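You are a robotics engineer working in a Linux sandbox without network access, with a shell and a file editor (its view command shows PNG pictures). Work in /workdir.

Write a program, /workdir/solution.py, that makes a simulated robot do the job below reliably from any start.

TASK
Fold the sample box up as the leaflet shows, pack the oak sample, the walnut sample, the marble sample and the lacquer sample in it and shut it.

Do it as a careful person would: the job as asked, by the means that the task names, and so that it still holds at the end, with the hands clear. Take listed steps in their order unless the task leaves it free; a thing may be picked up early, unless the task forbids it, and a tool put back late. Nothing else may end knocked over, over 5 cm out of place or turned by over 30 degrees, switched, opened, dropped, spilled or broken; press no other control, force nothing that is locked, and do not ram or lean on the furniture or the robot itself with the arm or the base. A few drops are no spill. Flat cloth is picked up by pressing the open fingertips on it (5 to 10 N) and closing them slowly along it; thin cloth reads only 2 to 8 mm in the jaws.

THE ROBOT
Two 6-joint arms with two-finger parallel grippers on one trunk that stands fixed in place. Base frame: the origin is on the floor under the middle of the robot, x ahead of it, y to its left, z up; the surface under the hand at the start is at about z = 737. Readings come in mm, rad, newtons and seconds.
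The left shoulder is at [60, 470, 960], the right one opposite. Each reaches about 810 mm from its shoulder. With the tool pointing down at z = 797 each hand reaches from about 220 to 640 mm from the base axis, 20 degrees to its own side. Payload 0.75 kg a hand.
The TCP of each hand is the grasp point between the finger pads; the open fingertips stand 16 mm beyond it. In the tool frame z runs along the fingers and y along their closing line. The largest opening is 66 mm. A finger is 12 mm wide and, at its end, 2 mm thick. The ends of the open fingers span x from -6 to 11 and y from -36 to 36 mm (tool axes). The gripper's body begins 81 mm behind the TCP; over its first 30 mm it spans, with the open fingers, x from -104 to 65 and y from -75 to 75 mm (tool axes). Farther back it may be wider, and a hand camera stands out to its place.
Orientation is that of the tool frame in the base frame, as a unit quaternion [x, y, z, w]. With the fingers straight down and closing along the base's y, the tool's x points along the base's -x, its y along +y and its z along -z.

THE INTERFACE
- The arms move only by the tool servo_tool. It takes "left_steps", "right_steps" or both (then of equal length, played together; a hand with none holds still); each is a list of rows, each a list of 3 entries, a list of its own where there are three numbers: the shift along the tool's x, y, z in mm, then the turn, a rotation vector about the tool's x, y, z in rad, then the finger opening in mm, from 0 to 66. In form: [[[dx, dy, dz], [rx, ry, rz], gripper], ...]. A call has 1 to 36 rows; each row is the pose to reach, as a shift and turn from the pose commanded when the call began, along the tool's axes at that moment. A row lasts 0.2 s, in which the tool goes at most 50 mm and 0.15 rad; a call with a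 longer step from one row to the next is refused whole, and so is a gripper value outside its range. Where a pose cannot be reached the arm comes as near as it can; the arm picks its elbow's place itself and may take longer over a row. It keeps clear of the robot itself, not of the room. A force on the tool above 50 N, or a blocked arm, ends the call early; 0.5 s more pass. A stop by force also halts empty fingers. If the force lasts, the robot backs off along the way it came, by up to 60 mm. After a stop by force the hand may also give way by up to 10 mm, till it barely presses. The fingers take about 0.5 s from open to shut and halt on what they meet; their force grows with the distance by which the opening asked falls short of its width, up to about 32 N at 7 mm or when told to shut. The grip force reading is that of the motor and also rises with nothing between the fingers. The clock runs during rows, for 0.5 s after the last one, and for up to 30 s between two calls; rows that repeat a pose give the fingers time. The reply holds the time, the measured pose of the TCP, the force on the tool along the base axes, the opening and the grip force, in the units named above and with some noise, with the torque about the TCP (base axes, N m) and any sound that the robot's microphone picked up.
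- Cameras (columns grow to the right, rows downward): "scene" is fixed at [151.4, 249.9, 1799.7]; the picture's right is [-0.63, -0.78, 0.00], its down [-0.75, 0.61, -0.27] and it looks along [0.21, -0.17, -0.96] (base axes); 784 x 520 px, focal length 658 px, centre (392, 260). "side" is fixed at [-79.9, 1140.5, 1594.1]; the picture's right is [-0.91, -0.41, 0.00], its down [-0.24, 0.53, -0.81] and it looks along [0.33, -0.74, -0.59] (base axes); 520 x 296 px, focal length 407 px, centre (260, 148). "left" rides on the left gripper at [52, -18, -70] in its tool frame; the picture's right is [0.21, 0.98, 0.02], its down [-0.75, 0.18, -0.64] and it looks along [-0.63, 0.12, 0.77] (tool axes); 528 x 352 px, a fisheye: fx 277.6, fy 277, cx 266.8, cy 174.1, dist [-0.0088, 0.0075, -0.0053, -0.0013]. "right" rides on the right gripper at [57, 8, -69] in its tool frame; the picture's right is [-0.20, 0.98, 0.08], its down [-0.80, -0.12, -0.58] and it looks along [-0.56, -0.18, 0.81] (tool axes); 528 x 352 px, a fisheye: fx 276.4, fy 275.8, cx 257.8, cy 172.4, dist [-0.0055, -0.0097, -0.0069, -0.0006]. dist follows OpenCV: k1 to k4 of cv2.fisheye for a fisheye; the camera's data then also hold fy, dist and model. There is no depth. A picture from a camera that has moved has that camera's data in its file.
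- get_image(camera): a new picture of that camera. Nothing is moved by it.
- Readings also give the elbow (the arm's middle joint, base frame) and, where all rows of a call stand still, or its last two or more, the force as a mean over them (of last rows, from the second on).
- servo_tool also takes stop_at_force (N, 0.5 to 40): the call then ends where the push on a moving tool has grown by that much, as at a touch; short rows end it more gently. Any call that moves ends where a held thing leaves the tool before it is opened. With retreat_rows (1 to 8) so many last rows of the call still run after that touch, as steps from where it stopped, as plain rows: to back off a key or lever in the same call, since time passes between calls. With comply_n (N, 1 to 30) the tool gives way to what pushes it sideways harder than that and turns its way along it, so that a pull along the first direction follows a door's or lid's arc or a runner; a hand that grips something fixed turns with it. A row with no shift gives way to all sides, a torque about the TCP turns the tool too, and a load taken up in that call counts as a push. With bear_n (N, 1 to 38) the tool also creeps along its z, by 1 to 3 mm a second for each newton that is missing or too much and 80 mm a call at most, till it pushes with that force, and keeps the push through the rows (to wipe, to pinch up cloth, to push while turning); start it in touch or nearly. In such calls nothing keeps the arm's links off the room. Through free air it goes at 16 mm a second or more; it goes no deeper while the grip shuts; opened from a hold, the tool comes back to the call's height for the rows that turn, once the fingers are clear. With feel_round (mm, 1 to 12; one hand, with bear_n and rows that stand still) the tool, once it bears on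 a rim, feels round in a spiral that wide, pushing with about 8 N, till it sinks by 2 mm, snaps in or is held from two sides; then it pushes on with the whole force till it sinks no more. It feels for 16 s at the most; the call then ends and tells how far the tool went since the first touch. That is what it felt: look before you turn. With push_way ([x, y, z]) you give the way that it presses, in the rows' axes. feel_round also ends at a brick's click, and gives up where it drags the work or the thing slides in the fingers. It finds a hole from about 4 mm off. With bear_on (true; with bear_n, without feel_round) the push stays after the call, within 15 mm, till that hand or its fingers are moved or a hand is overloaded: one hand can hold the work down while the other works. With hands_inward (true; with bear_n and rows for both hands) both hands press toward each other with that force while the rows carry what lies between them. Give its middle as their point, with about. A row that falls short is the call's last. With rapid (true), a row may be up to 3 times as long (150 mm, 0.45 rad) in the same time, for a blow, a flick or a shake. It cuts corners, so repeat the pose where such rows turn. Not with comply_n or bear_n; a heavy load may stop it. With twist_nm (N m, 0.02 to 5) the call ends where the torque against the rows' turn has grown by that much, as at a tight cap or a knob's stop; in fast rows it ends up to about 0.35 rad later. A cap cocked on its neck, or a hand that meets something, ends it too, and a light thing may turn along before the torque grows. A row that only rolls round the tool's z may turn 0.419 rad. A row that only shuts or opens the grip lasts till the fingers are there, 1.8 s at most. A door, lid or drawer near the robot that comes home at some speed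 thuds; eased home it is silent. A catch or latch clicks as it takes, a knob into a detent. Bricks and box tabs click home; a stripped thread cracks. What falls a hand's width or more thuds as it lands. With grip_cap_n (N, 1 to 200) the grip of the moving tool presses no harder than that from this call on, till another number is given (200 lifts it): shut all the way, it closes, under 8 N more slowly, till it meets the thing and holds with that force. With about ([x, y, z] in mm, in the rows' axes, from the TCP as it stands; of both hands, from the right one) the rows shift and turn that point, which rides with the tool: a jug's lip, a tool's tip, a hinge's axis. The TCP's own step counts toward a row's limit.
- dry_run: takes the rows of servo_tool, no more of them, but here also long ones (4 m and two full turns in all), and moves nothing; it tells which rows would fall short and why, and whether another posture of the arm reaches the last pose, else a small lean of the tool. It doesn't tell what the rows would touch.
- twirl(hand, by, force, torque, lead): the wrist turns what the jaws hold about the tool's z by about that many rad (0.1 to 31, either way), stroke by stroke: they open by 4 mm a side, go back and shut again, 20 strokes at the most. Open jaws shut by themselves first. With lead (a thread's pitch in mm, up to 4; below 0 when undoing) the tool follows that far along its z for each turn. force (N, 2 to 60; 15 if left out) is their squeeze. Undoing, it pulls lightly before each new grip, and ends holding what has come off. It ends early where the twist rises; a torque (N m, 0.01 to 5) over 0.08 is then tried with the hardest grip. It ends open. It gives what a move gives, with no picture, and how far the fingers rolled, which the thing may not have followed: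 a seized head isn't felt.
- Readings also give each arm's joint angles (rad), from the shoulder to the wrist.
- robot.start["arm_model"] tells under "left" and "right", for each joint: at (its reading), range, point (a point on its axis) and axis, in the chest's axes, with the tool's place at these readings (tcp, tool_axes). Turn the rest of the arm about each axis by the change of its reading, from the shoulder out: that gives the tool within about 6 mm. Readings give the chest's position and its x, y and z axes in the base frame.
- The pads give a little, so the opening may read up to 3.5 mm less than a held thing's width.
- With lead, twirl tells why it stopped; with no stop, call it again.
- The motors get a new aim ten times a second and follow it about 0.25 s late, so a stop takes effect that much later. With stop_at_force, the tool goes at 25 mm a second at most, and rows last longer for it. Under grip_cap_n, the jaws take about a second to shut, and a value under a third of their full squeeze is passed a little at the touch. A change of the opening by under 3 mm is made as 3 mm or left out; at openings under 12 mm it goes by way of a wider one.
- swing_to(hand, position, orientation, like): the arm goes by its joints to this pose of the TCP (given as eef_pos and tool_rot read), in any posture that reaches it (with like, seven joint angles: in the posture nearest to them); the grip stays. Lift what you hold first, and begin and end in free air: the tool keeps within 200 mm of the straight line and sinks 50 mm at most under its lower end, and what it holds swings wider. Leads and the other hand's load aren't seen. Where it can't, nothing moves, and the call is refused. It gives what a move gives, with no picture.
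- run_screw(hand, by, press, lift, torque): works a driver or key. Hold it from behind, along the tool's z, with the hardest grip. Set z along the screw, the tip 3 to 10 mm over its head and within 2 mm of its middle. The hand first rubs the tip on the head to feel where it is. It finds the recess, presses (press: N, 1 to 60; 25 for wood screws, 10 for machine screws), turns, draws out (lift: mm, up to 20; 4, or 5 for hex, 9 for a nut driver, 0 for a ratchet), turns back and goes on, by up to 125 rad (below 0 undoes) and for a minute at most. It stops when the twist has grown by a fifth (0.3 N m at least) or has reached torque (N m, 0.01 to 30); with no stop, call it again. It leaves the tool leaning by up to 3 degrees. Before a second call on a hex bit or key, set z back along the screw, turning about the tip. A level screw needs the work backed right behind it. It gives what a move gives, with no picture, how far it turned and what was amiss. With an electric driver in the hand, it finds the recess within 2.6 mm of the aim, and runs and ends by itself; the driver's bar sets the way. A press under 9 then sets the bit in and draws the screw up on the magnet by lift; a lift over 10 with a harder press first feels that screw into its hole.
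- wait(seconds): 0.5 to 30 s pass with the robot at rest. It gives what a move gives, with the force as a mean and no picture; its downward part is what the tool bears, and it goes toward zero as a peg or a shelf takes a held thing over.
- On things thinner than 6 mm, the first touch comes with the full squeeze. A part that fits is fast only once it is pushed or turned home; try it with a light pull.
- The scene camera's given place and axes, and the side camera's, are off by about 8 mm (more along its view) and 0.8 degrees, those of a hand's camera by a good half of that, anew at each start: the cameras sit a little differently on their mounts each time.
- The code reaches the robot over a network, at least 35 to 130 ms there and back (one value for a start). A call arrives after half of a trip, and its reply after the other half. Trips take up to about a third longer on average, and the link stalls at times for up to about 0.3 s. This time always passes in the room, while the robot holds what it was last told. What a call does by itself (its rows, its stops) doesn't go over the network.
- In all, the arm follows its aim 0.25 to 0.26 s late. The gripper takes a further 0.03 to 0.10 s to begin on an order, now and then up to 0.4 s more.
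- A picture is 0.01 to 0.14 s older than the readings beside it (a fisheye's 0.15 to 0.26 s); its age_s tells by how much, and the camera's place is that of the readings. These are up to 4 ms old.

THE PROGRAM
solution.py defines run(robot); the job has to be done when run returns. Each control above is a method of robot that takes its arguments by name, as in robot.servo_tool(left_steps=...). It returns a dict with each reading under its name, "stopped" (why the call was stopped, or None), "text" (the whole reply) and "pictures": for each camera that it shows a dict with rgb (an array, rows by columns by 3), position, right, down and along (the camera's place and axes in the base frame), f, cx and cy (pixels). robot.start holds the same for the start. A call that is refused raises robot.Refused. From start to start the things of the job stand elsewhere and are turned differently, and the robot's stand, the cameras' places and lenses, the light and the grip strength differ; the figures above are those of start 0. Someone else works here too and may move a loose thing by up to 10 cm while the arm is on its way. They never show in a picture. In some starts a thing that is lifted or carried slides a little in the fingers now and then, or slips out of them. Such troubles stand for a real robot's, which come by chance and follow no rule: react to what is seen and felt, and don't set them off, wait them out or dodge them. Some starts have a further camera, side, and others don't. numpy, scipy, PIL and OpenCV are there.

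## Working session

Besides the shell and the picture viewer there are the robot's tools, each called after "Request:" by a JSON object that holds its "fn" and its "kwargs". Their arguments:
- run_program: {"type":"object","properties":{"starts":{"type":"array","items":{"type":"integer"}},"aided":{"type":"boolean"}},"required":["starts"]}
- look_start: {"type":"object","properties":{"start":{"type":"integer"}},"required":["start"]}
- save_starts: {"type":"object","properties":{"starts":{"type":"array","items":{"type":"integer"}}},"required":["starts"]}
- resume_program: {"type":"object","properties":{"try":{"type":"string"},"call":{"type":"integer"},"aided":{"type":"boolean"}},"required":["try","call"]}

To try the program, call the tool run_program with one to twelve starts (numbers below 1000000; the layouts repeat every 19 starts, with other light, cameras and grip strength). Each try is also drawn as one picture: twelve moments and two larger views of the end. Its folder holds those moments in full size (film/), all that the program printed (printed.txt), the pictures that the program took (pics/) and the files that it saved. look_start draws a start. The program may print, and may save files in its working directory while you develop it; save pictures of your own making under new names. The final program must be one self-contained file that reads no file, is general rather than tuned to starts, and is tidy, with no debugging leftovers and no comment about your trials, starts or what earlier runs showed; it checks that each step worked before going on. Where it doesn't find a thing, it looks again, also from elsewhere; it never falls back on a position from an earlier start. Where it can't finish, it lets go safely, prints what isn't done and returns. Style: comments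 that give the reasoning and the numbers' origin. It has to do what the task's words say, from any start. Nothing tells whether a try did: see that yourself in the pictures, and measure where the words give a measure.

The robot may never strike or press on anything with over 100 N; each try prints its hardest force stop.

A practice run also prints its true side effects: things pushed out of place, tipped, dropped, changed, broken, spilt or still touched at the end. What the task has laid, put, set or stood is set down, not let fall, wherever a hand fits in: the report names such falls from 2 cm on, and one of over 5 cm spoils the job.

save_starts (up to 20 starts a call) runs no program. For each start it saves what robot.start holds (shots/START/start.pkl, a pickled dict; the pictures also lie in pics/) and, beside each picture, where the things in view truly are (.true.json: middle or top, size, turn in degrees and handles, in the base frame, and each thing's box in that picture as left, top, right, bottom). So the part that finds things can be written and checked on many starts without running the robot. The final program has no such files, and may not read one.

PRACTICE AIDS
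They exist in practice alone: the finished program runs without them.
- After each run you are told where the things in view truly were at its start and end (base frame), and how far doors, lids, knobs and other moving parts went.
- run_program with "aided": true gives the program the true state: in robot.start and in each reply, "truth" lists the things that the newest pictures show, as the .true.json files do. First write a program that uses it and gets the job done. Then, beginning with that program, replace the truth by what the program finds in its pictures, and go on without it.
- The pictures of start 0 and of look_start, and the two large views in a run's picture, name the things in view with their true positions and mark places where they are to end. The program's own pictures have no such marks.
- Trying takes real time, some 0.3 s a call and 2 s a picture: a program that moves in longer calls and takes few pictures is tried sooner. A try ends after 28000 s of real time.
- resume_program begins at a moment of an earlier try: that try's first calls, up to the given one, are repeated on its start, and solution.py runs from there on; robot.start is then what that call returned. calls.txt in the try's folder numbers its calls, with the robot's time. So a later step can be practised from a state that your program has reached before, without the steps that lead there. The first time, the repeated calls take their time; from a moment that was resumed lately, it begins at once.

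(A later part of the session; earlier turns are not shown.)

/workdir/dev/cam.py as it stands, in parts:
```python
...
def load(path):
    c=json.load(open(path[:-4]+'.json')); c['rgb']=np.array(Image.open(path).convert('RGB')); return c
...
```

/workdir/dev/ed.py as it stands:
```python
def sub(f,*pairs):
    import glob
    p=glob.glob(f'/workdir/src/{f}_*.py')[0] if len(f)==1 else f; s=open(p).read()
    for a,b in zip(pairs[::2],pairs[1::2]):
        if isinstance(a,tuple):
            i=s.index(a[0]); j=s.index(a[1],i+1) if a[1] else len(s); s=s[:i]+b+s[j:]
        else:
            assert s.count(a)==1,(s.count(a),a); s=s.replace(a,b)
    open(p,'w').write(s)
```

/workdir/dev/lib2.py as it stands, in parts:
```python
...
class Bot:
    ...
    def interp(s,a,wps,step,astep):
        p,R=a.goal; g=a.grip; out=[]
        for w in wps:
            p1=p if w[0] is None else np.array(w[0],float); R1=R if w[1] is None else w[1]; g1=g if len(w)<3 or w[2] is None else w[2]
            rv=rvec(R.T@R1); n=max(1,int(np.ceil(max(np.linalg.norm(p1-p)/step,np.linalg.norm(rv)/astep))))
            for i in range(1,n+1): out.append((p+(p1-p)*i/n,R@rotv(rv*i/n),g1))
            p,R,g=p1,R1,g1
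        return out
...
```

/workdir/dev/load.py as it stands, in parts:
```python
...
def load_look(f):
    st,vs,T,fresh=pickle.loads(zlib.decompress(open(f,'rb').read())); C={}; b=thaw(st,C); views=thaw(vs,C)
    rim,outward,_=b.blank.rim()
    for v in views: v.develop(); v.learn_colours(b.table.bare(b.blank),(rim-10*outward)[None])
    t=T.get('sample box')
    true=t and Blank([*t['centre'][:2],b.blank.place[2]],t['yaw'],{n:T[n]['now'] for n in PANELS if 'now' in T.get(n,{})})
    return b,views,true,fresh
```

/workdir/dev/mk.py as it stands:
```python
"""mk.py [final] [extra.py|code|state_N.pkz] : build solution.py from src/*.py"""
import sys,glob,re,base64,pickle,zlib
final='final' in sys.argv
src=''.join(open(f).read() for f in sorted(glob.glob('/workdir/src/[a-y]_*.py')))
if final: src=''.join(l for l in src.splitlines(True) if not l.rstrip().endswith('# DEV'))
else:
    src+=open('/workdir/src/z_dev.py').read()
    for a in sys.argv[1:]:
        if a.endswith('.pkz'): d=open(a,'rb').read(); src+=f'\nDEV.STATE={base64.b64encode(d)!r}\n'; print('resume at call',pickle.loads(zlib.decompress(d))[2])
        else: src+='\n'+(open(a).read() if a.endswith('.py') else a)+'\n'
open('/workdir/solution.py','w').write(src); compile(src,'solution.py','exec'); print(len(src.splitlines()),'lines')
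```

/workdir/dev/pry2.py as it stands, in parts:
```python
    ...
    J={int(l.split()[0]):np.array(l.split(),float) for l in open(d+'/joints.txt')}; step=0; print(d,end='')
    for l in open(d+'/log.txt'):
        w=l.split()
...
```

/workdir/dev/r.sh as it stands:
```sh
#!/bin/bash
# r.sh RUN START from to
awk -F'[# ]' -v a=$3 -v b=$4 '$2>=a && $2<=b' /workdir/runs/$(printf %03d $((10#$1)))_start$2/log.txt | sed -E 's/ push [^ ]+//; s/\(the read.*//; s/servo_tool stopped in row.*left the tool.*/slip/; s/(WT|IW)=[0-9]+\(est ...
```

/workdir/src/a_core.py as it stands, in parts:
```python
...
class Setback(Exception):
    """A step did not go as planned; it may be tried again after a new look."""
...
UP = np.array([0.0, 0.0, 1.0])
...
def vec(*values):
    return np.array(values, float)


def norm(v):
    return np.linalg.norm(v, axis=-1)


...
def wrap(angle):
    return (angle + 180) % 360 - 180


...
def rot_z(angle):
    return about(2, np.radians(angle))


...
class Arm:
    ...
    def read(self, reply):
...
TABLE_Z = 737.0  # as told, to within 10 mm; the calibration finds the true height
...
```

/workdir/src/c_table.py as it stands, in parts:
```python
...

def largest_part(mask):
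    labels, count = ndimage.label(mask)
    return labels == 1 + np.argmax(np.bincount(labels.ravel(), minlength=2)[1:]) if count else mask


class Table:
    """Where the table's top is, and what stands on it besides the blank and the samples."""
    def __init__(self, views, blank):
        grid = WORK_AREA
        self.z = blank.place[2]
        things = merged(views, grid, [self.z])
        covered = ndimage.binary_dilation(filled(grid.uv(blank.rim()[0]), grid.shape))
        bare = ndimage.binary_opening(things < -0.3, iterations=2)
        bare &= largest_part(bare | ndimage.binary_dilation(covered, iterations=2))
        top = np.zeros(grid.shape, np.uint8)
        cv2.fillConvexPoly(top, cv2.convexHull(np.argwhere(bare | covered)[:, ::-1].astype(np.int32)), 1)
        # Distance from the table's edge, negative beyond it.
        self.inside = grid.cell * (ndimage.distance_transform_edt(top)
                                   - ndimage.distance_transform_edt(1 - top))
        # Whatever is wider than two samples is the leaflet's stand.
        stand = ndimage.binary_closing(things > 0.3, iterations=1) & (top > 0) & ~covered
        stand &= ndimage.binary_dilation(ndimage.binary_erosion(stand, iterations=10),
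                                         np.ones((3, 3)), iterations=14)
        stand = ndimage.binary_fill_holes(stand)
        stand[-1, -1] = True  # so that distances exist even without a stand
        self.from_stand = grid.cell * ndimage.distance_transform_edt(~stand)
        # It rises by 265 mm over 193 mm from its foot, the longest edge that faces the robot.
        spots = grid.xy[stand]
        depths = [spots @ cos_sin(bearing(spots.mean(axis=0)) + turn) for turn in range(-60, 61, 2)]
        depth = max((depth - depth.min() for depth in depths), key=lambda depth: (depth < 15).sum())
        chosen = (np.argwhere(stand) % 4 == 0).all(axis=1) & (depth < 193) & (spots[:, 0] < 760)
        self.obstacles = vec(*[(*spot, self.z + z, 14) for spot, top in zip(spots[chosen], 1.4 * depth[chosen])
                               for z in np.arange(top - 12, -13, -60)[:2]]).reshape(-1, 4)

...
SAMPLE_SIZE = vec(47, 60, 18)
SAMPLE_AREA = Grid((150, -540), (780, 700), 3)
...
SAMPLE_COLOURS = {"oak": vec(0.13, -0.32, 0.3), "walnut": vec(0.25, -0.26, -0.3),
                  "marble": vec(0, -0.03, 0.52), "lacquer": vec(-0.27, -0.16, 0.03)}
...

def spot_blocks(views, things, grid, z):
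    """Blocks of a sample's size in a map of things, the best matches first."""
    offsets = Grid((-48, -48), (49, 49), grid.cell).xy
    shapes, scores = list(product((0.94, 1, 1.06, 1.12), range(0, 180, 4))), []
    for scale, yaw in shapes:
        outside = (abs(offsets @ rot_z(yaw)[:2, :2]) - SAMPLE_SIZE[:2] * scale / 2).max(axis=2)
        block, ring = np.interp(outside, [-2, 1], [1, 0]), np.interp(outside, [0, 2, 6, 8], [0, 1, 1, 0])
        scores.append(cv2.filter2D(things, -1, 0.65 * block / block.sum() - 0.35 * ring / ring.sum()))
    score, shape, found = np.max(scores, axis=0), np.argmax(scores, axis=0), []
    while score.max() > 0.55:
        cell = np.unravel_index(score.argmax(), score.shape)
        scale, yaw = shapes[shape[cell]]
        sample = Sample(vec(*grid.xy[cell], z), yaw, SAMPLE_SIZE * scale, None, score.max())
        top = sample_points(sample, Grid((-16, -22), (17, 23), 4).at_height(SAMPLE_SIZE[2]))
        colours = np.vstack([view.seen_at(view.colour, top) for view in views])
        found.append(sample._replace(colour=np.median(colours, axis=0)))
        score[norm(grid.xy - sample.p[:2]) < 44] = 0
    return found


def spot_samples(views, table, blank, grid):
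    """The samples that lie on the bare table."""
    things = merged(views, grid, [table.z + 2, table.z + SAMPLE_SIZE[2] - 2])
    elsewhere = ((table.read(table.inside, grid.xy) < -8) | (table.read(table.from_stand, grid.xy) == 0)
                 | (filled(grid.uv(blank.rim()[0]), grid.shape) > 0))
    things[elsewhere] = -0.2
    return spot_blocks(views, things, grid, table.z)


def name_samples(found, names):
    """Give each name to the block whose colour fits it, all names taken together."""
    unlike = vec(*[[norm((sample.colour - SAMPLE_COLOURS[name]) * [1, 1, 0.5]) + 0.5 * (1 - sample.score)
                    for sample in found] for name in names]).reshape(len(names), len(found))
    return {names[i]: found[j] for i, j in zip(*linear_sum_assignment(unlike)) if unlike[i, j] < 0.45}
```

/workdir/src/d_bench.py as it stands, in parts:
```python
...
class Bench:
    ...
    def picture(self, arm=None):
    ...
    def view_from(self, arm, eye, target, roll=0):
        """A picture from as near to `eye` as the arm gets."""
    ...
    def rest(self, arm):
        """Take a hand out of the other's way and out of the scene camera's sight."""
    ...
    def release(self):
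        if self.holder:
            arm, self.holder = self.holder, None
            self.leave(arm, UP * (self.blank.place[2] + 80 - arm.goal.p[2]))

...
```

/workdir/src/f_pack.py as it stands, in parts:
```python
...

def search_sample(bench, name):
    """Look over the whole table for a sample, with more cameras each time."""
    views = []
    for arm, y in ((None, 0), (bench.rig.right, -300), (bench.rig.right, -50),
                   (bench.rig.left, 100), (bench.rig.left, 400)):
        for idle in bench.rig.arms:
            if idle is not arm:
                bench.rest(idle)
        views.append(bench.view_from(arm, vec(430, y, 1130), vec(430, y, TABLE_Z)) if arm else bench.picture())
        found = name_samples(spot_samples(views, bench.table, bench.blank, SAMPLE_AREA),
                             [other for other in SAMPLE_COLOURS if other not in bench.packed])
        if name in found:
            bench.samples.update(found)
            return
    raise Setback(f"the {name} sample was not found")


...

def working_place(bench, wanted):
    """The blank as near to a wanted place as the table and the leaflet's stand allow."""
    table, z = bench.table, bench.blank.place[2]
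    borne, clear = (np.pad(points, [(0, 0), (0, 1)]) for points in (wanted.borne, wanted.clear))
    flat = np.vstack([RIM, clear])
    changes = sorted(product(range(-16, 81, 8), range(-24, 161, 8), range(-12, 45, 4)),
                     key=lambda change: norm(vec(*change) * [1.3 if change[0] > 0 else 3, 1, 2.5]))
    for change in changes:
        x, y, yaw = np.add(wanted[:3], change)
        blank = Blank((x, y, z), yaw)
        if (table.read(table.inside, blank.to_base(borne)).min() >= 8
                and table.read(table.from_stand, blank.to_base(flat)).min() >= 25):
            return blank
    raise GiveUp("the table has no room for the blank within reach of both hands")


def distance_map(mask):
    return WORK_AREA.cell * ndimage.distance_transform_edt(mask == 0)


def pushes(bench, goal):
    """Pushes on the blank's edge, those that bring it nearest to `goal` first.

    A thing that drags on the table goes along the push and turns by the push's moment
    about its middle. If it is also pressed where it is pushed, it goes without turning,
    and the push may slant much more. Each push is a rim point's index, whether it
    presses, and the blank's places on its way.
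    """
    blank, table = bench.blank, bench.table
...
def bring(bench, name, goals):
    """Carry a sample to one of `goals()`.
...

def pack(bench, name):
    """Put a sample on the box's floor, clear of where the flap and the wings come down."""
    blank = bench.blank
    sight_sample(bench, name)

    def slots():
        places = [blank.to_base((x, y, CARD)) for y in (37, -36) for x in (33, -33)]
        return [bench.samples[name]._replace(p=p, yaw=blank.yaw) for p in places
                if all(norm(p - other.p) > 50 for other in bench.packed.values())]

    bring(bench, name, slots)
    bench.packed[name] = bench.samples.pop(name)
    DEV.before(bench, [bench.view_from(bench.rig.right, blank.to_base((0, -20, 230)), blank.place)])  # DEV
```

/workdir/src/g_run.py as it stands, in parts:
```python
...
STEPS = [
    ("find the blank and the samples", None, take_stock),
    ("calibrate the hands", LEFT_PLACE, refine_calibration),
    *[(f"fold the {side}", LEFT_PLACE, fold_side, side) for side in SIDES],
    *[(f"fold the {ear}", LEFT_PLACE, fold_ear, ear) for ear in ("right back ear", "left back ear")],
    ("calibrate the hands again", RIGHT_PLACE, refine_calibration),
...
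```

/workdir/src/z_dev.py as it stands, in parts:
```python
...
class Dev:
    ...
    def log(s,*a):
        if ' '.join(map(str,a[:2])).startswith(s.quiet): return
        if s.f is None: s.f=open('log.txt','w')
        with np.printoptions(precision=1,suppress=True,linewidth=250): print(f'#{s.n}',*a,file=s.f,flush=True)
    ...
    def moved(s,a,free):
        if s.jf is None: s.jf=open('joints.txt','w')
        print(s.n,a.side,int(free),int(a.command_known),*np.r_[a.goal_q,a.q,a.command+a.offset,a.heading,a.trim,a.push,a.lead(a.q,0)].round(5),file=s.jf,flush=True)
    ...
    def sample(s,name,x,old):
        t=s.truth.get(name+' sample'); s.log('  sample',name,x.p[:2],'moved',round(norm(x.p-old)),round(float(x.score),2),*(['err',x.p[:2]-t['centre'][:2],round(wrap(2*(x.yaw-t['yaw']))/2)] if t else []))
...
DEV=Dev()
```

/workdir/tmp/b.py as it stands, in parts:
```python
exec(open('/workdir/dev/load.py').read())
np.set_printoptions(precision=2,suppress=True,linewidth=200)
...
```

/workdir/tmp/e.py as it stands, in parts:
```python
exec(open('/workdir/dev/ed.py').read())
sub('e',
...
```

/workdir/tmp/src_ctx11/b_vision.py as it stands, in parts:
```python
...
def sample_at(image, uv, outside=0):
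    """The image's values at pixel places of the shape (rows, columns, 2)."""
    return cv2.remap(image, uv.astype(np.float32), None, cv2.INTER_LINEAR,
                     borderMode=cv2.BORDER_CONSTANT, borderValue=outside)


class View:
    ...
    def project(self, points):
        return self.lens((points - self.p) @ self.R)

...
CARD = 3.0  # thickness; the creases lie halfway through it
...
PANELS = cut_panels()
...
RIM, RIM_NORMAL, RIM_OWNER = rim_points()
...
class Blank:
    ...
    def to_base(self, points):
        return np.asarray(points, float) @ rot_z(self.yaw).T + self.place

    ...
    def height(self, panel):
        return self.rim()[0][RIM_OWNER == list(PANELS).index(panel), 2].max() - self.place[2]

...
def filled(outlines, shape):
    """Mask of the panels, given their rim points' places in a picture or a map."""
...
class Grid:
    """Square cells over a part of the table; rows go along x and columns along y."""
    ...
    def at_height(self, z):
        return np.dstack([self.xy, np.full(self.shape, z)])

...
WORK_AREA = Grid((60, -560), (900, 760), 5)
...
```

View /workdir/tmp/s.png

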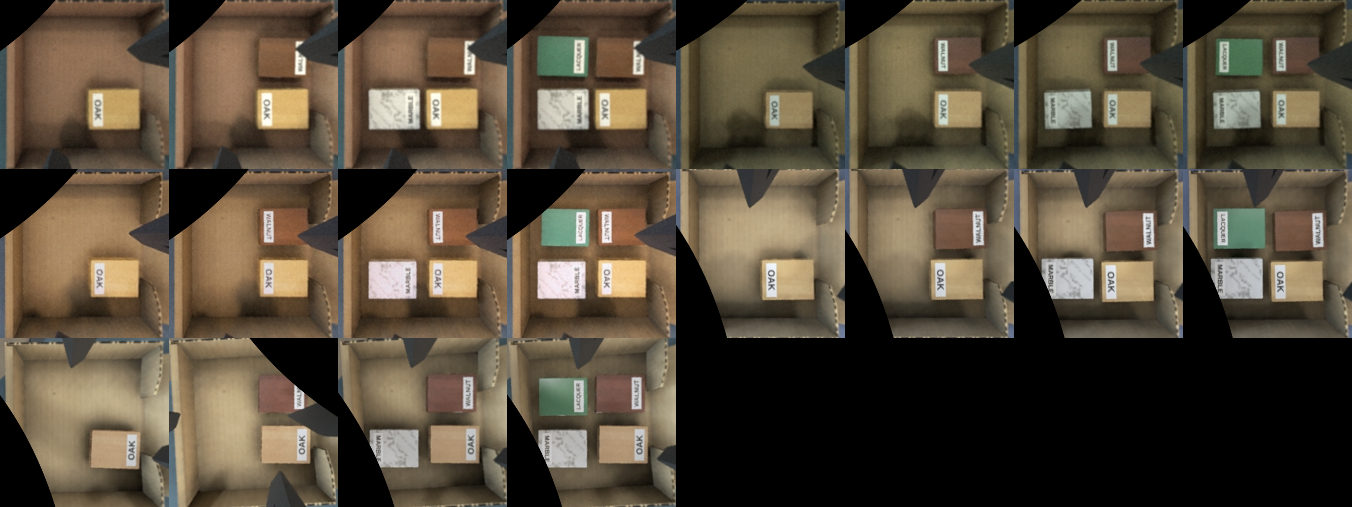

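```bash
cd /workdir && grep -c "plan carry" runs/*/log.txt | awk -F: '{s+=$2} END{print s,"carries"}'; grep -E "SETBACK.*sample" runs/*/log.txt | sed -E 's/runs\///; s/\/log.txt//; s/SETBACK the//' | cut -c1-90 | awk '{k=$0; sub(/^[0-9]+_/,"",k); sub(/:#[0-9]+/,"",k); if(!(k in s)){s[k]=1; print}}'; grep -B3 "slipped out" runs/*/log.txt | grep -E "stopped in row" | cut -c1-110
```

```text
206 carries
052_start1:#44  oak sample has moved
053_start14:#78  marble sample has moved
054_start1:#55  oak sample slipped out of the fingers
054_start1:#87  marble sample has moved
055_start4:#76 re is no handier place for the oak sample
058_start14:#57  lacquer sample has moved
081_start0:#80  walnut sample was not gripped
088_start0:#89  walnut sample has moved
094_start4:#53  walnut sample has moved
094_start5:#133 SETBACK no hand can carry the oak sample
094_start9:#88  marble sample has moved
102_start12:#70  walnut sample has moved
102_start7:#661  marble sample slipped out of the fingers
103_start5:#86 SETBACK no hand reaches to take the oak sample
runs/054_start1/log.txt-#54 !! servo_tool stopped in row 8 (right hand): the held thing left the tool; the com
runs/102_start7/log.txt-#660 !! servo_tool stopped in row 3 (right hand): the held thing left the tool; the co
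```

```bash
cd /workdir && ls shots | wc -l; ls shots | tr '\n' ' '; python3 - <<'EOF'
import json,glob,collections
C=collections.Counter()
for f in glob.glob('/workdir/shots/*/pics/*scene.true.json'):
    d=json.load(open(f)); d=d if isinstance(d,list) else [v for v in d.values() if isinstance(v,list)][0]
    for t in d:
        if t['name'].endswith(' sample'): C[(round(t['size'][2]/4)*4,t.get('tilt'))]+=1
print(C)
EOF
grep -n "class Grid" -A22 src/b_vision.py
```

```text
19
0 1 10 11 12 13 14 15 16 17 18 2 3 4 5 6 7 8 9 Counter({(16, 0): 64, (20, 0): 12})
332:class Grid:
333-    """Square cells over a part of the table; rows go along x and columns along y."""
334-
335-    def __init__(self, low, high, cell):
336-        self.low, self.cell = vec(*low), cell
337-        self.xy = np.dstack(np.meshgrid(*(np.arange(a, b, cell) for a, b in zip(low, high)), indexing="ij"))
338-        self.shape = self.xy.shape[:2]
339-
340-    def at_height(self, z):
341-        return np.dstack([self.xy, np.full(self.shape, z)])
342-
343-    def uv(self, points):
344-        return ((points[..., :2] - self.low) / self.cell)[..., ::-1]
345-
346-
347-# All that the hands can reach and what stands just beyond it.
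348-WORK_AREA = Grid((60, -560), (900, 760), 5)
349-
350-
351-def search_blank(views, blank, yaws):
352-    """Put the blank where its footprint best matches the views, wherever that is."""
353-    grid, size = WORK_AREA, 70
354-    evidence = sum(sample_at(view.card, view.project(grid.at_height(blank.place[2] + CARD))) for view in views)
```

Request:
{"fn": "save_starts", "kwargs": {"starts": [1000,1001,1002,1003,1004,1005,1006,1007,1008,1009,1010,1011,1012,1013,1014,1015,1016,1017,1018,1019]}}

```text
shots/1000: start.pkl, pics/000_scene.true.json, pics/000_right.true.json, pics/000_left.true.json, pics/000_side.true.json
shots/1001: start.pkl, pics/000_scene.true.json, pics/000_right.true.json, pics/000_left.true.json, pics/000_side.true.json
shots/1002: start.pkl, pics/000_scene.true.json, pics/000_right.true.json, pics/000_left.true.json, pics/000_side.true.json
shots/1003: start.pkl, pics/000_scene.true.json, pics/000_right.true.json, pics/000_left.true.json, pics/000_side.true.json
shots/1004: start.pkl, pics/000_scene.true.json, pics/000_right.true.json, pics/000_left.true.json, pics/000_side.true.json
shots/1005: start.pkl, pics/000_scene.true.json, pics/000_right.true.json, pics/000_left.true.json, pics/000_side.true.json
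shots/1006: start.pkl, pics/000_scene.true.json, pics/000_right.true.json, pics/000_left.true.json, pics/000_side.true.json
shots/1007: start.pkl, pics/000_scene.true.json, pics/000_right.true.json, pics/000_left.true.json, pics/000_side.true.json
shots/1008: start.pkl, pics/000_scene.true.json, pics/000_right.true.json, pics/000_left.true.json, pics/000_side.true.json
shots/1009: start.pkl, pics/000_scene.true.json, pics/000_right.true.json, pics/000_left.true.json, pics/000_side.true.json
shots/1010: start.pkl, pics/000_scene.true.json, pics/000_right.true.json, pics/000_left.true.json, pics/000_side.true.json
shots/1011: start.pkl, pics/000_scene.true.json, pics/000_right.true.json, pics/000_left.true.json, pics/000_side.true.json
shots/1012: start.pkl, pics/000_scene.true.json, pics/000_right.true.json, pics/000_left.true.json, pics/000_side.true.json
shots/1013: start.pkl, pics/000_scene.true.json, pics/000_right.true.json, pics/000_left.true.json, pics/000_side.true.json
shots/1014: start.pkl, pics/000_scene.true.json, pics/000_right.true.json, pics/000_left.true.json, pics/000_side.true.json
shots/1015: start.pkl, pics/000_scene.true.json, pics/000_right.true.json, pics/000_left.true.json, pics/000_side.true.json
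shots/1016: start.pkl, pics/000_scene.true.json, pics/000_right.true.json, pics/000_left.true.json, pics/000_side.true.json
shots/1017: start.pkl, pics/000_scene.true.json, pics/000_right.true.json, pics/000_left.true.json, pics/000_side.true.json
shots/1018: start.pkl, pics/000_scene.true.json, pics/000_right.true.json, pics/000_left.true.json, pics/000_side.true.json
shots/1019: start.pkl, pics/000_scene.true.json, pics/000_right.true.json, pics/000_left.true.json, pics/000_side.true.json
```

```bash
cd /workdir && python3 - <<'EOF'
import json,glob,collections
C=collections.Counter(); B=[]; A=collections.Counter()
for n in range(1000,1020):
    d=json.load(open(f'/workdir/shots/{n}/pics/000_scene.true.json')); d=d if isinstance(d,list) else [v for v in d.values() if isinstance(v,list)][0]
    for t in d:
        if t['name'].endswith(' sample'): C[(round(t['size'][2]),t.get('tilt'))]+=1
        elif t['name']=='sample box': B.append((n%19,*map(int,t['centre'][:2]),int(t['yaw']),*map(int,t['size'][:2])))
        elif 'now' in t: A[round(t['now'])]+=1
        else: A[t['name']]+=1
print(C,A); print(sorted(B))
EOF
```

```text
Counter({(18, 0): 44, (17, 0): 24, (19, 0): 12}) Counter({0: 197, 'sample box inside': 20, 'leaflet': 3})
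[(0, 489, 228, 12, 183, 173), (1, 373, 128, -12, 183, 173), (2, 481, 190, 13, 183, 173), (3, 424, 181, 3, 183, 173), (4, 411, 118, 6, 183, 173), (5, 304, 249, 48, 183, 173), (6, 345, 307, 17, 183, 173), (7, 379, 164, 13, 183, 173), (8, 374, 224, 8, 183, 173), (9, 412, 219, -13, 183, 173), (10, 321, 123, 24, 183, 173), (11, 403, 100, 20, 183, 173), (12, 275, 244, 43, 183, 173), (12, 275, 244, 43, 183, 173), (13, 481, 32, 7, 183, 173), (14, 399, 244, 7, 183, 173), (15, 472, 234, 2, 183, 173), (16, 477, 244, -3, 183, 173), (17, 377, 114, 15, 183, 173), (18, 333, 52, -7, 183, 173)]
```

```bash
cd /workdir && cat > tmp/e1.py <<'EOF'
exec(open('/workdir/dev/ed.py').read())
sub('c',('def spot_blocks(views, things, grid, z):','    score, shape, found ='),'''def block_pattern(outside):
    block, ring = np.interp(outside, [-2, 1], [1, 0]), np.interp(outside, [0, 2, 6, 8], [0, 1, 1, 0])
    return 0.65 * block / block.sum() - 0.35 * ring / ring.sum()


def outline_pattern(outside):
    line = np.maximum(1.5 - abs(outside), 0)
    return line / line.sum()


def spot_blocks(views, things, grid, z, pattern):
    """Blocks of a sample's size in a map, the best matches first.

    `pattern` weighs the map's cells by how far they lie outside a block.
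    """
    offsets = Grid((-48, -48), (49, 49), grid.cell).xy
    shapes, scores = list(product((0.94, 1, 1.06, 1.12), range(0, 180, 4))), []
    for scale, yaw in shapes:
        outside = (abs(offsets @ rot_z(yaw)[:2, :2]) - SAMPLE_SIZE[:2] * scale / 2).max(axis=2)
        scores.append(cv2.filter2D(things, -1, pattern(outside)))
''',
'''    return spot_blocks(views, things, grid, table.z)
''','''    return spot_blocks(views, things, grid, table.z, block_pattern)


def spot_on_card(view, blank, grid):
    """The samples that lie on flat card. Oak has the card's colour, so they are told by their outlines."""
    z, rim = blank.place[2] + CARD, blank.rim()[0]
    uv = view.project(grid.at_height(z + SAMPLE_SIZE[2]))
    slopes = np.gradient(sample_at(view.colour, uv) * np.float32([2, 2, 1]), grid.cell, axis=(0, 1))
    edges = np.interp(norm(np.dstack(slopes)), [0.012, 0.035], [-0.4, 1])
    edges[sample_at(view.hidden, uv, 1) > 0] = 0.2
    flat = sum(filled(grid.uv(rim[RIM_OWNER == index]), grid.shape)
               for index, panel in enumerate(PANELS) if blank.height(panel) < 6)
    inner = ndimage.distance_transform_edt(flat) * grid.cell > 20
    return [sample for sample in spot_blocks([view], edges, grid, z, outline_pattern)
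            if inner[tuple(np.round(grid.uv(sample.p)[::-1]).astype(int))]]
''')
EOF
python3 tmp/e1.py; grep -n "^def filled" -A10 src/b_vision.py
```

```text
251:def filled(outlines, shape):
252-    """Mask of the panels, given their rim points' places in a picture or a map."""
253-    mask = np.zeros(shape, np.uint8)
254-    corners = np.round(np.clip(outlines, -3000, 3000) * 8).astype(np.int32)
255-    for index in range(len(PANELS)):
256-        cv2.fillPoly(mask, [corners[RIM_OWNER == index]], 1, shift=3)
257-    return mask
258-
259-
260-# Rim points found in a picture: which ones, on which face, where, the edge's normal
261-# there, and how many points were due to be found.
```

```bash
cd /workdir && cat > tmp/e1.py <<'EOF'
exec(open('/workdir/dev/ed.py').read())
sub('c',('    flat = sum(filled(','\n\ndef name_samples'),'''    flat = np.array([blank.height(panel) < 6 for panel in PANELS])[RIM_OWNER, None]
    depth = distance_map(1 - filled(WORK_AREA.uv(np.where(flat, rim, blank.place)), WORK_AREA.shape))
    return [sample for sample in spot_blocks([view], edges, grid, z, outline_pattern)
            if Table.read(depth, sample.p) > 15]
''','''def largest_part(mask):''','''def distance_map(mask):
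    return WORK_AREA.cell * ndimage.distance_transform_edt(mask == 0)


def largest_part(mask):''',
'''grid.cell * (ndimage.distance_transform_edt(top)
                                   - ndimage.distance_transform_edt(1 - top))''','distance_map(1 - top) - distance_map(top)',
'grid.cell * ndimage.distance_transform_edt(~stand)','distance_map(stand)')
sub('f',('def distance_map(mask):','def pushes('),'')
EOF
python3 tmp/e1.py; python3 dev/mk.py; cat > tmp/a.py <<'EOF'
exec(open('/workdir/dev/load.py').read())
exec(open('/workdir/src/c_table.py').read().replace('score.max() > 0.55','score.max() > 0.25'))
for f in pickle.load(open('tmp/inbox.pkl','rb')):
    b,(v,),true,_=load_look(f); p=b.blank.place[:2]; F=spot_on_card(v,b.blank,Grid(p-130,p+131,1.5)); N=name_samples(F,list(b.packed))
    print(f[5:-4].replace('look_',''),*[f'{n[0]}{s.score:.2f}/{norm(s.p-b.packed[n].p):.0f}/{wrap(2*(s.yaw-b.blank.yaw))/2:.0f}/{norm((s.colour-SAMPLE_COLOURS[n])*[1,1,.5]):.2f}' for n,s in N.items()],'MISSING'*(len(N)<len(b.packed)),[round(float(s.score),2) for s in F if not any(s is x for x in N.values())])
EOF
python3 tmp/a.py
```

```text
2518 lines
094_start6/0691 o1.00/2/1/0.18  [0.93, 0.71, 0.67, 0.61, 0.58, 0.56, 0.39, 0.37]
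094_start6/0712 o1.00/4/1/0.18 w0.87/94/65/0.06  [0.91, 0.68, 0.65, 0.55, 0.55]
094_start6/0731 o1.00/4/1/0.18 w0.92/98/-39/0.14 m1.00/2/1/0.14  [0.93, 0.77, 0.76, 0.73, 0.66, 0.56]
094_start6/0747 o1.00/2/1/0.18 w0.97/57/1/0.02 m1.00/3/1/0.14 l1.00/3/1/0.14  [0.92, 0.91, 0.9, 0.78, 0.6]
094_start9/0619 o1.00/1/-0/0.06  [0.96, 0.92, 0.72, 0.6, 0.55, 0.5]
094_start9/0635 o1.00/2/-0/0.06 w0.84/8/88/0.13  [0.96, 0.89, 0.79, 0.62, 0.61, 0.59, 0.51]
094_start9/0651 o1.00/2/-0/0.06 w0.84/7/88/0.10 m1.00/2/4/0.08  [0.87, 0.77, 0.74, 0.64]
094_start9/0669 o1.00/2/-0/0.06 w0.93/55/-20/0.17 m1.00/2/-0/0.08 l1.00/3/-0/0.19  [0.96, 0.88, 0.86, 0.82, 0.5]
102_start4/0564 o1.00/2/2/0.11  [0.96, 0.74, 0.54, 0.49, 0.49, 0.31]
102_start4/0580 o1.00/2/2/0.12 w0.96/101/90/0.20  [0.86, 0.76, 0.66, 0.55, 0.34]
102_start4/0597 o1.00/2/2/0.11 w0.79/43/46/0.06 m1.00/3/2/0.12  [0.97, 0.85, 0.77, 0.65, 0.57]
102_start4/0616 o1.00/2/2/0.11 w0.88/51/-46/0.06 m1.00/3/2/0.12 l0.92/10/90/0.08  [0.98, 0.97, 0.79]
102_start7/0629 o1.00/3/1/0.07  [0.75, 0.61, 0.43, 0.39]
102_start7/0649 o1.00/2/1/0.07 w1.00/3/5/0.05  [0.6, 0.4, 0.33]
102_start7/0688 o1.00/4/1/0.07 w1.00/4/1/0.05 m0.97/10/1/0.08  [0.68, 0.58, 0.46]
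102_start7/0711 o1.00/4/1/0.07 w1.00/4/1/0.05 m0.98/9/-87/0.09 l0.93/3/-3/0.07  [0.61, 0.56, 0.49, 0.45]
102_start10/0763 o1.00/7/-90/0.10  [0.56, 0.5, 0.26]
102_start10/0785 o0.74/5/-6/0.09 w0.65/8/-86/0.16  [0.49, 0.45, 0.32]
102_start10/0806 o1.00/7/-2/0.09 w1.00/4/-2/0.17 m0.93/10/86/0.04  [0.93, 0.64, 0.62, 0.56]
102_start10/0829 o1.00/6/-2/0.10 w1.00/3/-2/0.17 m0.92/12/-90/0.04 l0.99/1/-2/0.05  [0.96, 0.63, 0.57, 0.53]
numpy/_core/fromnumeric.py:3860: RuntimeWarning: Mean of empty slice.
  return _methods._mean(a, axis=axis, dtype=dtype,
numpy/_core/_methods.py:136: RuntimeWarning: invalid value encountered in divide
  ret = um.true_divide(
```

```bash
cd /workdir && cat > tmp/e1.py <<'EOF'
exec(open('/workdir/dev/ed.py').read())
sub('c',('def block_pattern(outside):','    score, shape, found ='),'''def spot_blocks(views, grid, z, match):
    """Blocks of a sample's size, the best matches first.

    `match(yaw, outside)` scores every cell of the grid as a block's middle; `outside`
    tells how far the cells around a block lie beyond its long and its short sides.
    """
    offsets = Grid((-48, -48), (49, 49), grid.cell).xy
    shapes = list(product((0.94, 1, 1.06, 1.12), range(0, 180, 4)))
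    scores = [match(yaw, abs(offsets @ rot_z(yaw)[:2, :2]) - SAMPLE_SIZE[:2] * scale / 2) for scale, yaw in shapes]
''',
'''        found.append(sample._replace(colour=np.median(colours, axis=0)))
''','''        if len(colours):
            found.append(sample._replace(colour=np.median(colours, axis=0)))
''',
'''    return spot_blocks(views, things, grid, table.z, block_pattern)
''','''
    def match(yaw, outside):
        block = np.interp(outside.max(axis=2), [-2, 1], [1, 0])
        ring = np.interp(outside.max(axis=2), [0, 2, 6, 8], [0, 1, 1, 0])
        return cv2.filter2D(things, -1, 0.65 * block / block.sum() - 0.35 * ring / ring.sum())

    return spot_blocks(views, grid, table.z, match)
''',
('    slopes = np.gradient(','    flat = np.array('),'''    dx, dy = np.gradient(sample_at(view.colour, uv) * [1.5, 1.5, 1], grid.cell, axis=(0, 1))
    # Edges as complex numbers: their angle is twice the direction, their size up to 1.
    edges = ((dx + 1j * dy) ** 2).sum(axis=2) / ((dx ** 2 + dy ** 2).sum(axis=2) + 0.02 ** 2)
    hidden = sample_at(view.hidden, uv, 1) > 0

    def match(yaw, outside):
        along = (edges * np.exp(-2j * np.radians(yaw))).real
        sides = np.maximum(1.5 - abs(outside), 0) * (outside[..., ::-1] < 0)
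        return np.min([cv2.filter2D(np.where(hidden, 0.4, along * sign), -1, sides[..., k] / sides[..., k].sum())
                       for k, sign in enumerate((1, -1))], axis=0)

''','spot_blocks([view], edges, grid, z, outline_pattern)\n            if','spot_blocks([view], grid, z, match) if')
EOF
python3 tmp/e1.py; python3 dev/mk.py; python3 tmp/a.py
```

```text
2521 lines
094_start6/0691 o0.90/2/1/0.18  [0.45, 0.35, 0.29, 0.27, 0.27, 0.25]
094_start6/0712 o0.90/3/1/0.18 w0.47/145/81/0.07  [0.62, 0.39, 0.29, 0.28]
094_start6/0731 o0.91/2/1/0.18 w0.65/2/1/0.17 m0.91/2/1/0.14  [0.52, 0.41, 0.32, 0.29]
094_start6/0747 o0.91/2/1/0.18 w0.66/2/1/0.16 m0.91/2/1/0.14 l0.88/2/-3/0.14  [0.28]
094_start9/0619 o0.90/1/-0/0.06  [0.34, 0.34, 0.31, 0.29]
094_start9/0635 o0.91/2/-0/0.06 w0.70/3/-0/0.14  [0.36, 0.35, 0.3]
094_start9/0651 o0.92/2/-0/0.06 w0.69/3/-0/0.13 m0.90/2/-0/0.09  [0.47, 0.41, 0.3]
094_start9/0669 o0.92/2/-0/0.06 w0.73/3/-0/0.13 m0.92/3/-0/0.09 l0.93/1/-0/0.20  [0.48, 0.3, 0.27]
102_start4/0564 o0.87/1/2/0.12  [0.33]
102_start4/0580 o0.88/2/2/0.12 w0.72/3/2/0.21  [0.29, 0.28]
102_start4/0597 o0.88/2/2/0.11 w0.71/3/2/0.20 m0.94/2/2/0.12  [0.38, 0.32]
102_start4/0616 o0.88/1/2/0.11 w0.71/2/2/0.20 m0.92/2/2/0.12 l0.87/4/-2/0.09  []
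102_start7/0629 o0.90/3/1/0.07  [0.4, 0.32, 0.32]
102_start7/0649 o0.90/3/1/0.07 w0.79/3/1/0.05  [0.4, 0.31]
102_start7/0688 o0.91/2/1/0.07 w0.82/3/1/0.05 m0.77/2/1/0.08  [0.43, 0.26]
102_start7/0711 o0.92/2/1/0.07 w0.81/4/1/0.05 m0.79/2/1/0.09 l0.83/1/1/0.07  [0.45, 0.3, 0.27]
102_start10/0763 o0.92/2/-2/0.10  [0.3]
102_start10/0785 o0.70/5/-2/0.09 w0.59/3/-2/0.17  [0.46, 0.3, 0.27]
102_start10/0806 o0.91/7/-2/0.09 w0.78/4/-2/0.17 m0.74/1/2/0.04  [0.37]
102_start10/0829 o0.90/7/-2/0.10 w0.80/3/-2/0.17 m0.77/1/2/0.03 l0.89/1/-2/0.05  [0.5]
```

```bash
cd /workdir && cat > tmp/e1.py <<'EOF'
exec(open('/workdir/dev/ed.py').read())
sub('f',('def search_sample(bench, name):','def working_place('),'''def view_over(bench, place, height, roll=0):
    """A picture from straight over a place; the right hand takes it unless the left is much nearer."""
    arm = min(bench.rig.arms, key=lambda arm: norm(arm.shoulder - place) + 50 * arm.side)
    bench.release()
    bench.rest(bench.rig.other(arm))
    return bench.view_from(arm, place + UP * height, place, roll)


def around(place, reach):
    return Grid(place[:2] - reach, place[:2] + reach + 1, 1.5)


def search_sample(bench, name):
    """Look for a sample all over the table, with more pictures each time, and then on the card."""
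    def finds():
        for arm in bench.rig.arms:
            bench.rest(arm)
        views = []
        for y in (None, -300, -50, 150, 400):
            views.append(bench.picture() if y is None else view_over(bench, vec(430, y, TABLE_Z), 390))
            yield spot_samples(views, bench.table, bench.blank, SAMPLE_AREA)
        for place in bench.blank.to_base([(0, y, 0) for y in (0, -70, 200)]):
            yield spot_on_card(view_over(bench, place, 250), bench.blank, around(place, 150))

    for found in finds():
        found = name_samples([sample for sample in found if not any(norm(sample.p - other.p) < 30
                                                                    for other in bench.packed.values())],
                             [other for other in SAMPLE_COLOURS if other not in bench.packed])
        if name in found:
            bench.samples[name] = found[name]
            return
    raise Setback(f"the {name} sample was not found")


def respot(bench, name, view):
    """Update a sample from a close view; tells how far it lay from where it was thought."""
    old = bench.samples[name].p
    found = (spot_samples([view], bench.table, bench.blank, around(old, 75))
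             + spot_on_card(view, bench.blank, around(old, 75)))
    found = [sample for sample in found if norm(sample.p - old) < 35]
    if not found:
        DEV.log("respot failed", name, found)  # DEV
        return np.inf
    bench.samples[name] = found[0]
    DEV.sample(name, found[0], old)  # DEV
    return norm(found[0].p - old)


def sight_sample(bench, name):
    """See exactly where a sample lies now, since it may have been moved."""
    for roll in (0, 60, -60):
        if respot(bench, name, view_over(bench, bench.samples[name].p, 230, roll)) < np.inf:
            return
        search_sample(bench, name)
    raise Setback(f"the {name} sample was not recognised from close by")


''',('def pack(bench, name):',None),'''def pack(bench, name):
    """Put a sample on the box's floor, clear of where the flap and the wings come down."""
    blank = bench.blank

    def slots():
        places = [blank.to_base((x, y, CARD)) for y in (37, -36) for x in (33, -33)]
        return [bench.samples[name]._replace(p=p, yaw=blank.yaw) for p in places
                if all(norm(p - other.p) > 40 for other in bench.packed.values())]

    def stowed():
        sight_sample(bench, name)
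        sample = bench.samples[name]
        return (any(norm(sample.p - slot.p) < 12 for slot in slots())
                and abs(wrap(2 * (sample.yaw - blank.yaw))) < 30)

    if not stowed():
        bring(bench, name, slots)
        if not stowed():
            raise Setback(f"the {name} sample does not lie in its place in the box")
    bench.packed[name] = bench.samples.pop(name)
''')
EOF
python3 tmp/e1.py; cat > tmp/t.py <<'EOF'
DEV.patience=3; DEV.last=15
_P=STEPS[15]
def hack(b,name):
    sight_sample(b,name); old=b.samples[name]
    bring(b,name,lambda:[old._replace(p=b.blank.to_base((-22,-28,3)),yaw=b.blank.yaw+25)]); b.samples[name]=old; pack(b,name)
STEPS[15]=(_P[0],None,hack,_P[3])
EOF
python3 dev/mk.py runs/102_start7/state_14.pkz tmp/t.py
```

```text
resume at call 606
2552 lines
```

```bash
cd /workdir && sed -i 's/            bench.samples\[name\] = found\[name\]/            bench.samples.update(found)/' src/f_pack.py && python3 dev/mk.py runs/102_start7/state_14.pkz tmp/t.py
```

```text
resume at call 606
2552 lines
```

Request:
{"fn": "resume_program", "kwargs": {"try": "102_start7", "call": 606, "aided": true}}

```text
start 7: the program ran to its end; ended at 1717 s after 107 calls; force stops 0; side effects: none; picture: runs/107_start7/film.png
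truly, at the start (base frame, mm): sample box middle [379.0, 164.0, 734.0], turned 13.0 degrees; oak sample middle [431.0, -102.0, 741.0], turned 3.0 degrees; sample box inside top [379.0, 166.0, 735.0], turned 13.0 degrees; walnut sample middle [492.0, -225.0, 741.0], turned -179.0 degrees; marble sample middle [391.0, -264.0, 741.0], turned -126.0 degrees; lacquer sample middle [316.0, -112.0, 741.0], turned 12.0 degrees; sample box left side middle [266.0, 139.0, 734.0], turned to 0.0 degrees (shut 90.0, open 0.0); sample box front wall middle [403.0, 56.0, 734.0], turned to -0.0 degrees (shut 90.0, open 0.0); sample box left front ear middle [291.0, 29.0, 734.0], turned to -0.0 degrees (shut 90.0, open 0.0); sample box wall top middle [409.0, 29.0, 734.0], turned to -0.0 degrees (shut 90.0, open 0.0); sample box inner wall middle [415.0, 3.0, 734.0], turned to 0.0 degrees (shut 90.0, open 0.0); sample box back wall middle [355.0, 272.0, 734.0], turned to -0.0 degrees (shut 90.0, open 0.0); sample box left back ear middle [242.0, 246.0, 734.0], turned to 0.0 degrees (shut 90.0, open 0.0); sample box right side middle [492.0, 190.0, 734.0], turned to 0.0 degrees (shut 90.0, open 0.0); sample box right front ear middle [516.0, 80.0, 734.0], turned to -0.0 degrees (shut 90.0, open 0.0); sample box right back ear middle [467.0, 297.0, 734.0], turned to 0.0 degrees (shut 90.0, open 0.0)
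truly, at the end (base frame, mm): sample box middle [407.0, -24.0, 734.0], turned 0.0 degrees; oak sample middle [442.0, 18.0, 744.0], turned 0.0 degrees; sample box inside top [407.0, -22.0, 735.0], turned 0.0 degrees; walnut sample middle [374.0, 16.0, 744.0], turned 0.0 degrees; marble sample middle [297.0, -294.0, 741.0], turned -52.0 degrees; lacquer sample middle [315.0, -393.0, 741.0], turned -72.0 degrees; sample box lid flap middle [409.0, 236.0, 869.0], turned to 66.4 degrees (shut 90.0, open 0.0); sample box left lid wing middle [323.0, 164.0, 822.0], turned to 94.5 degrees (shut 90.0, open 0.0); sample box lid middle [409.0, 171.0, 805.0], turned to -1.1 degrees (shut 90.0, open 0.0); sample box right lid wing middle [495.0, 163.0, 822.0], turned to 91.9 degrees (shut 90.0, open 0.0); sample box wall top middle [406.0, -107.0, 782.0], turned to 89.4 degrees (shut 90.0, open 0.0); sample box left front ear middle [344.0, -107.0, 758.0], turned to 89.6 degrees (shut 90.0, open 0.0); sample box front wall middle [406.0, -111.0, 758.0], turned to 89.4 degrees (shut 90.0, open 0.0); sample box inner wall middle [406.0, -103.0, 758.0], turned to 89.7 degrees (shut 90.0, open 0.0); sample box left back ear middle [343.0, 59.0, 758.0], turned to 91.9 degrees (shut 90.0, open 0.0); sample box back wall middle [408.0, 83.0, 747.0], turned to 34.1 degrees (shut 90.0, open 0.0)
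truly, parts that move: sample box left side turns from 90 (shut) to 0 (open) degrees: 0 at the start, 0 to 136 on the way, 89.6 at the end; sample box front wall turns from 90 (shut) to 0 (open) degrees: -0 at the start, -0.1 to 93 on the way, 89.4 at the end; sample box left front ear turns from 90 (shut) to 0 (open) degrees: -0 at the start, -3.2 to 144.7 on the way, 89.6 at the end; sample box wall top turns from 90 (shut) to 0 (open) degrees: -0 at the start, -0.1 to 94.1 on the way, 89.4 at the end; sample box inner wall turns from 90 (shut) to 0 (open) degrees: 0 at the start, -0.4 to 123.1 on the way, 89.7 at the end; sample box back wall turns from 90 (shut) to 0 (open) degrees: -0 at the start, -1.5 to 38.1 on the way, 34.1 at the end; sample box left back ear turns from 90 (shut) to 0 (open) degrees: 0 at the start, -3.2 to 154.8 on the way, 91.9 at the end; sample box right side turns from 90 (shut) to 0 (open) degrees: 0 at the start, 0 to 136.1 on the way, 89.6 at the end
```

```bash
cd /workdir && tail -5 runs/106_start7/printed.txt; dev/r.sh 106 7 600 900 | grep -vE "down|gripped"
```

```text
tail: cannot open 'runs/106_start7/printed.txt' for reading: No such file or directory
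awk: fatal: cannot open file `/workdir/runs/106_start7/log.txt' for reading: No such file or directory
```

```bash
cd /workdir && tail -5 runs/107_start7/printed.txt; dev/r.sh 107 7 600 900 | grep -vE "down|gripped"; ls runs | tail -4; python3 dev/mk.py "DEV.patience=6"
```

```text
#606 ===== 14 pack the oak sample t=0
#610 sample oak [ 477. -371.5] moved 3 0.97 err [-7. 2.5] -2
#610 plan carry the oak sample right (12, 0, 1, 0) 7 7
#615 sample oak [ 477. -373.] moved 2 0.95 err [-7. 1.] -2
#624 put lag 0,1,2 w49.2 F13 err -6,4,-1,-1 BW=34 LS=90 RBE=94 LBE=92
#626 sample oak [434.3 17. ] moved 0 0.97 err [-7.7 -1. ] -1
#628 sample oak [434.3 20. ] moved 3 0.88 err [-7.7 2. ] 0
#628 ===== 15 pack the walnut sample t=1549
#630 sample walnut [ 511.5 -270. ] moved 2 0.97 err [-6.5 3. ] -1
#630 plan carry the walnut sample right (0, 0, 1, 0) 20 20
#633 sample walnut [ 511.5 -271.5] moved 2 0.96 err [-6.5 1.5] -1
#641 put lag -1,1,1 w49.2 F12 err -6,4,-1,-1 
#643 sample walnut [378.7 -47.4] moved 0 0.97 err [-6.3 0.6] -2
#645 respot failed walnut []
#661 sample walnut [377. -45.2] moved 2 0.77 err [-8. 2.8] -2
#661 plan carry the walnut sample right (0, 0, -1, 0) 7 7
#664 sample walnut [378.5 -46.7] moved 2 0.69 err [-6.5 1.3] 2
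#668 !! slip
#669 SETBACK the walnut sample slipped out of the fingers
#676 look 0.99 [399. -21.] -1 err -8,3,-1,-1 
#679 sample walnut [375.5 -48.2] moved 3 0.78 err [-8.5 1.8] -1
#679 plan carry the walnut sample right (0, 0, -1, 0) 18 18
#684 sample walnut [377. -46.7] moved 2 0.72 err [-7. 3.3] -1
#694 put lag -1,-1,0 w49.2 F4 err -8,3,-1,-1 
#696 sample walnut [376.9 -48.9] moved 0 0.78 err [-7.1 4.1] -1
#698 sample walnut [375.5 -51.2] moved 3 0.79 err [-8.5 1.8] -1
#698 plan carry the walnut sample right (0, 0, -1, 0) 9 9
#701 sample walnut [377. -51.2] moved 2 0.71 err [-7. 1.8] -1
#708 put lag -1,-1,1 w49.2 F18 err -8,3,-1,-1 
#710 sample walnut [366.7 16.2] moved 0 0.79 err [-7.3 0.2] -1
#712 sample walnut [366.7 19.2] moved 3 0.83 err [-7.3 3.2] 0
#712 ===== 16 pack the marble sample t=1712

103_start5
104_start8
105_start8
107_start7
2544 lines
```

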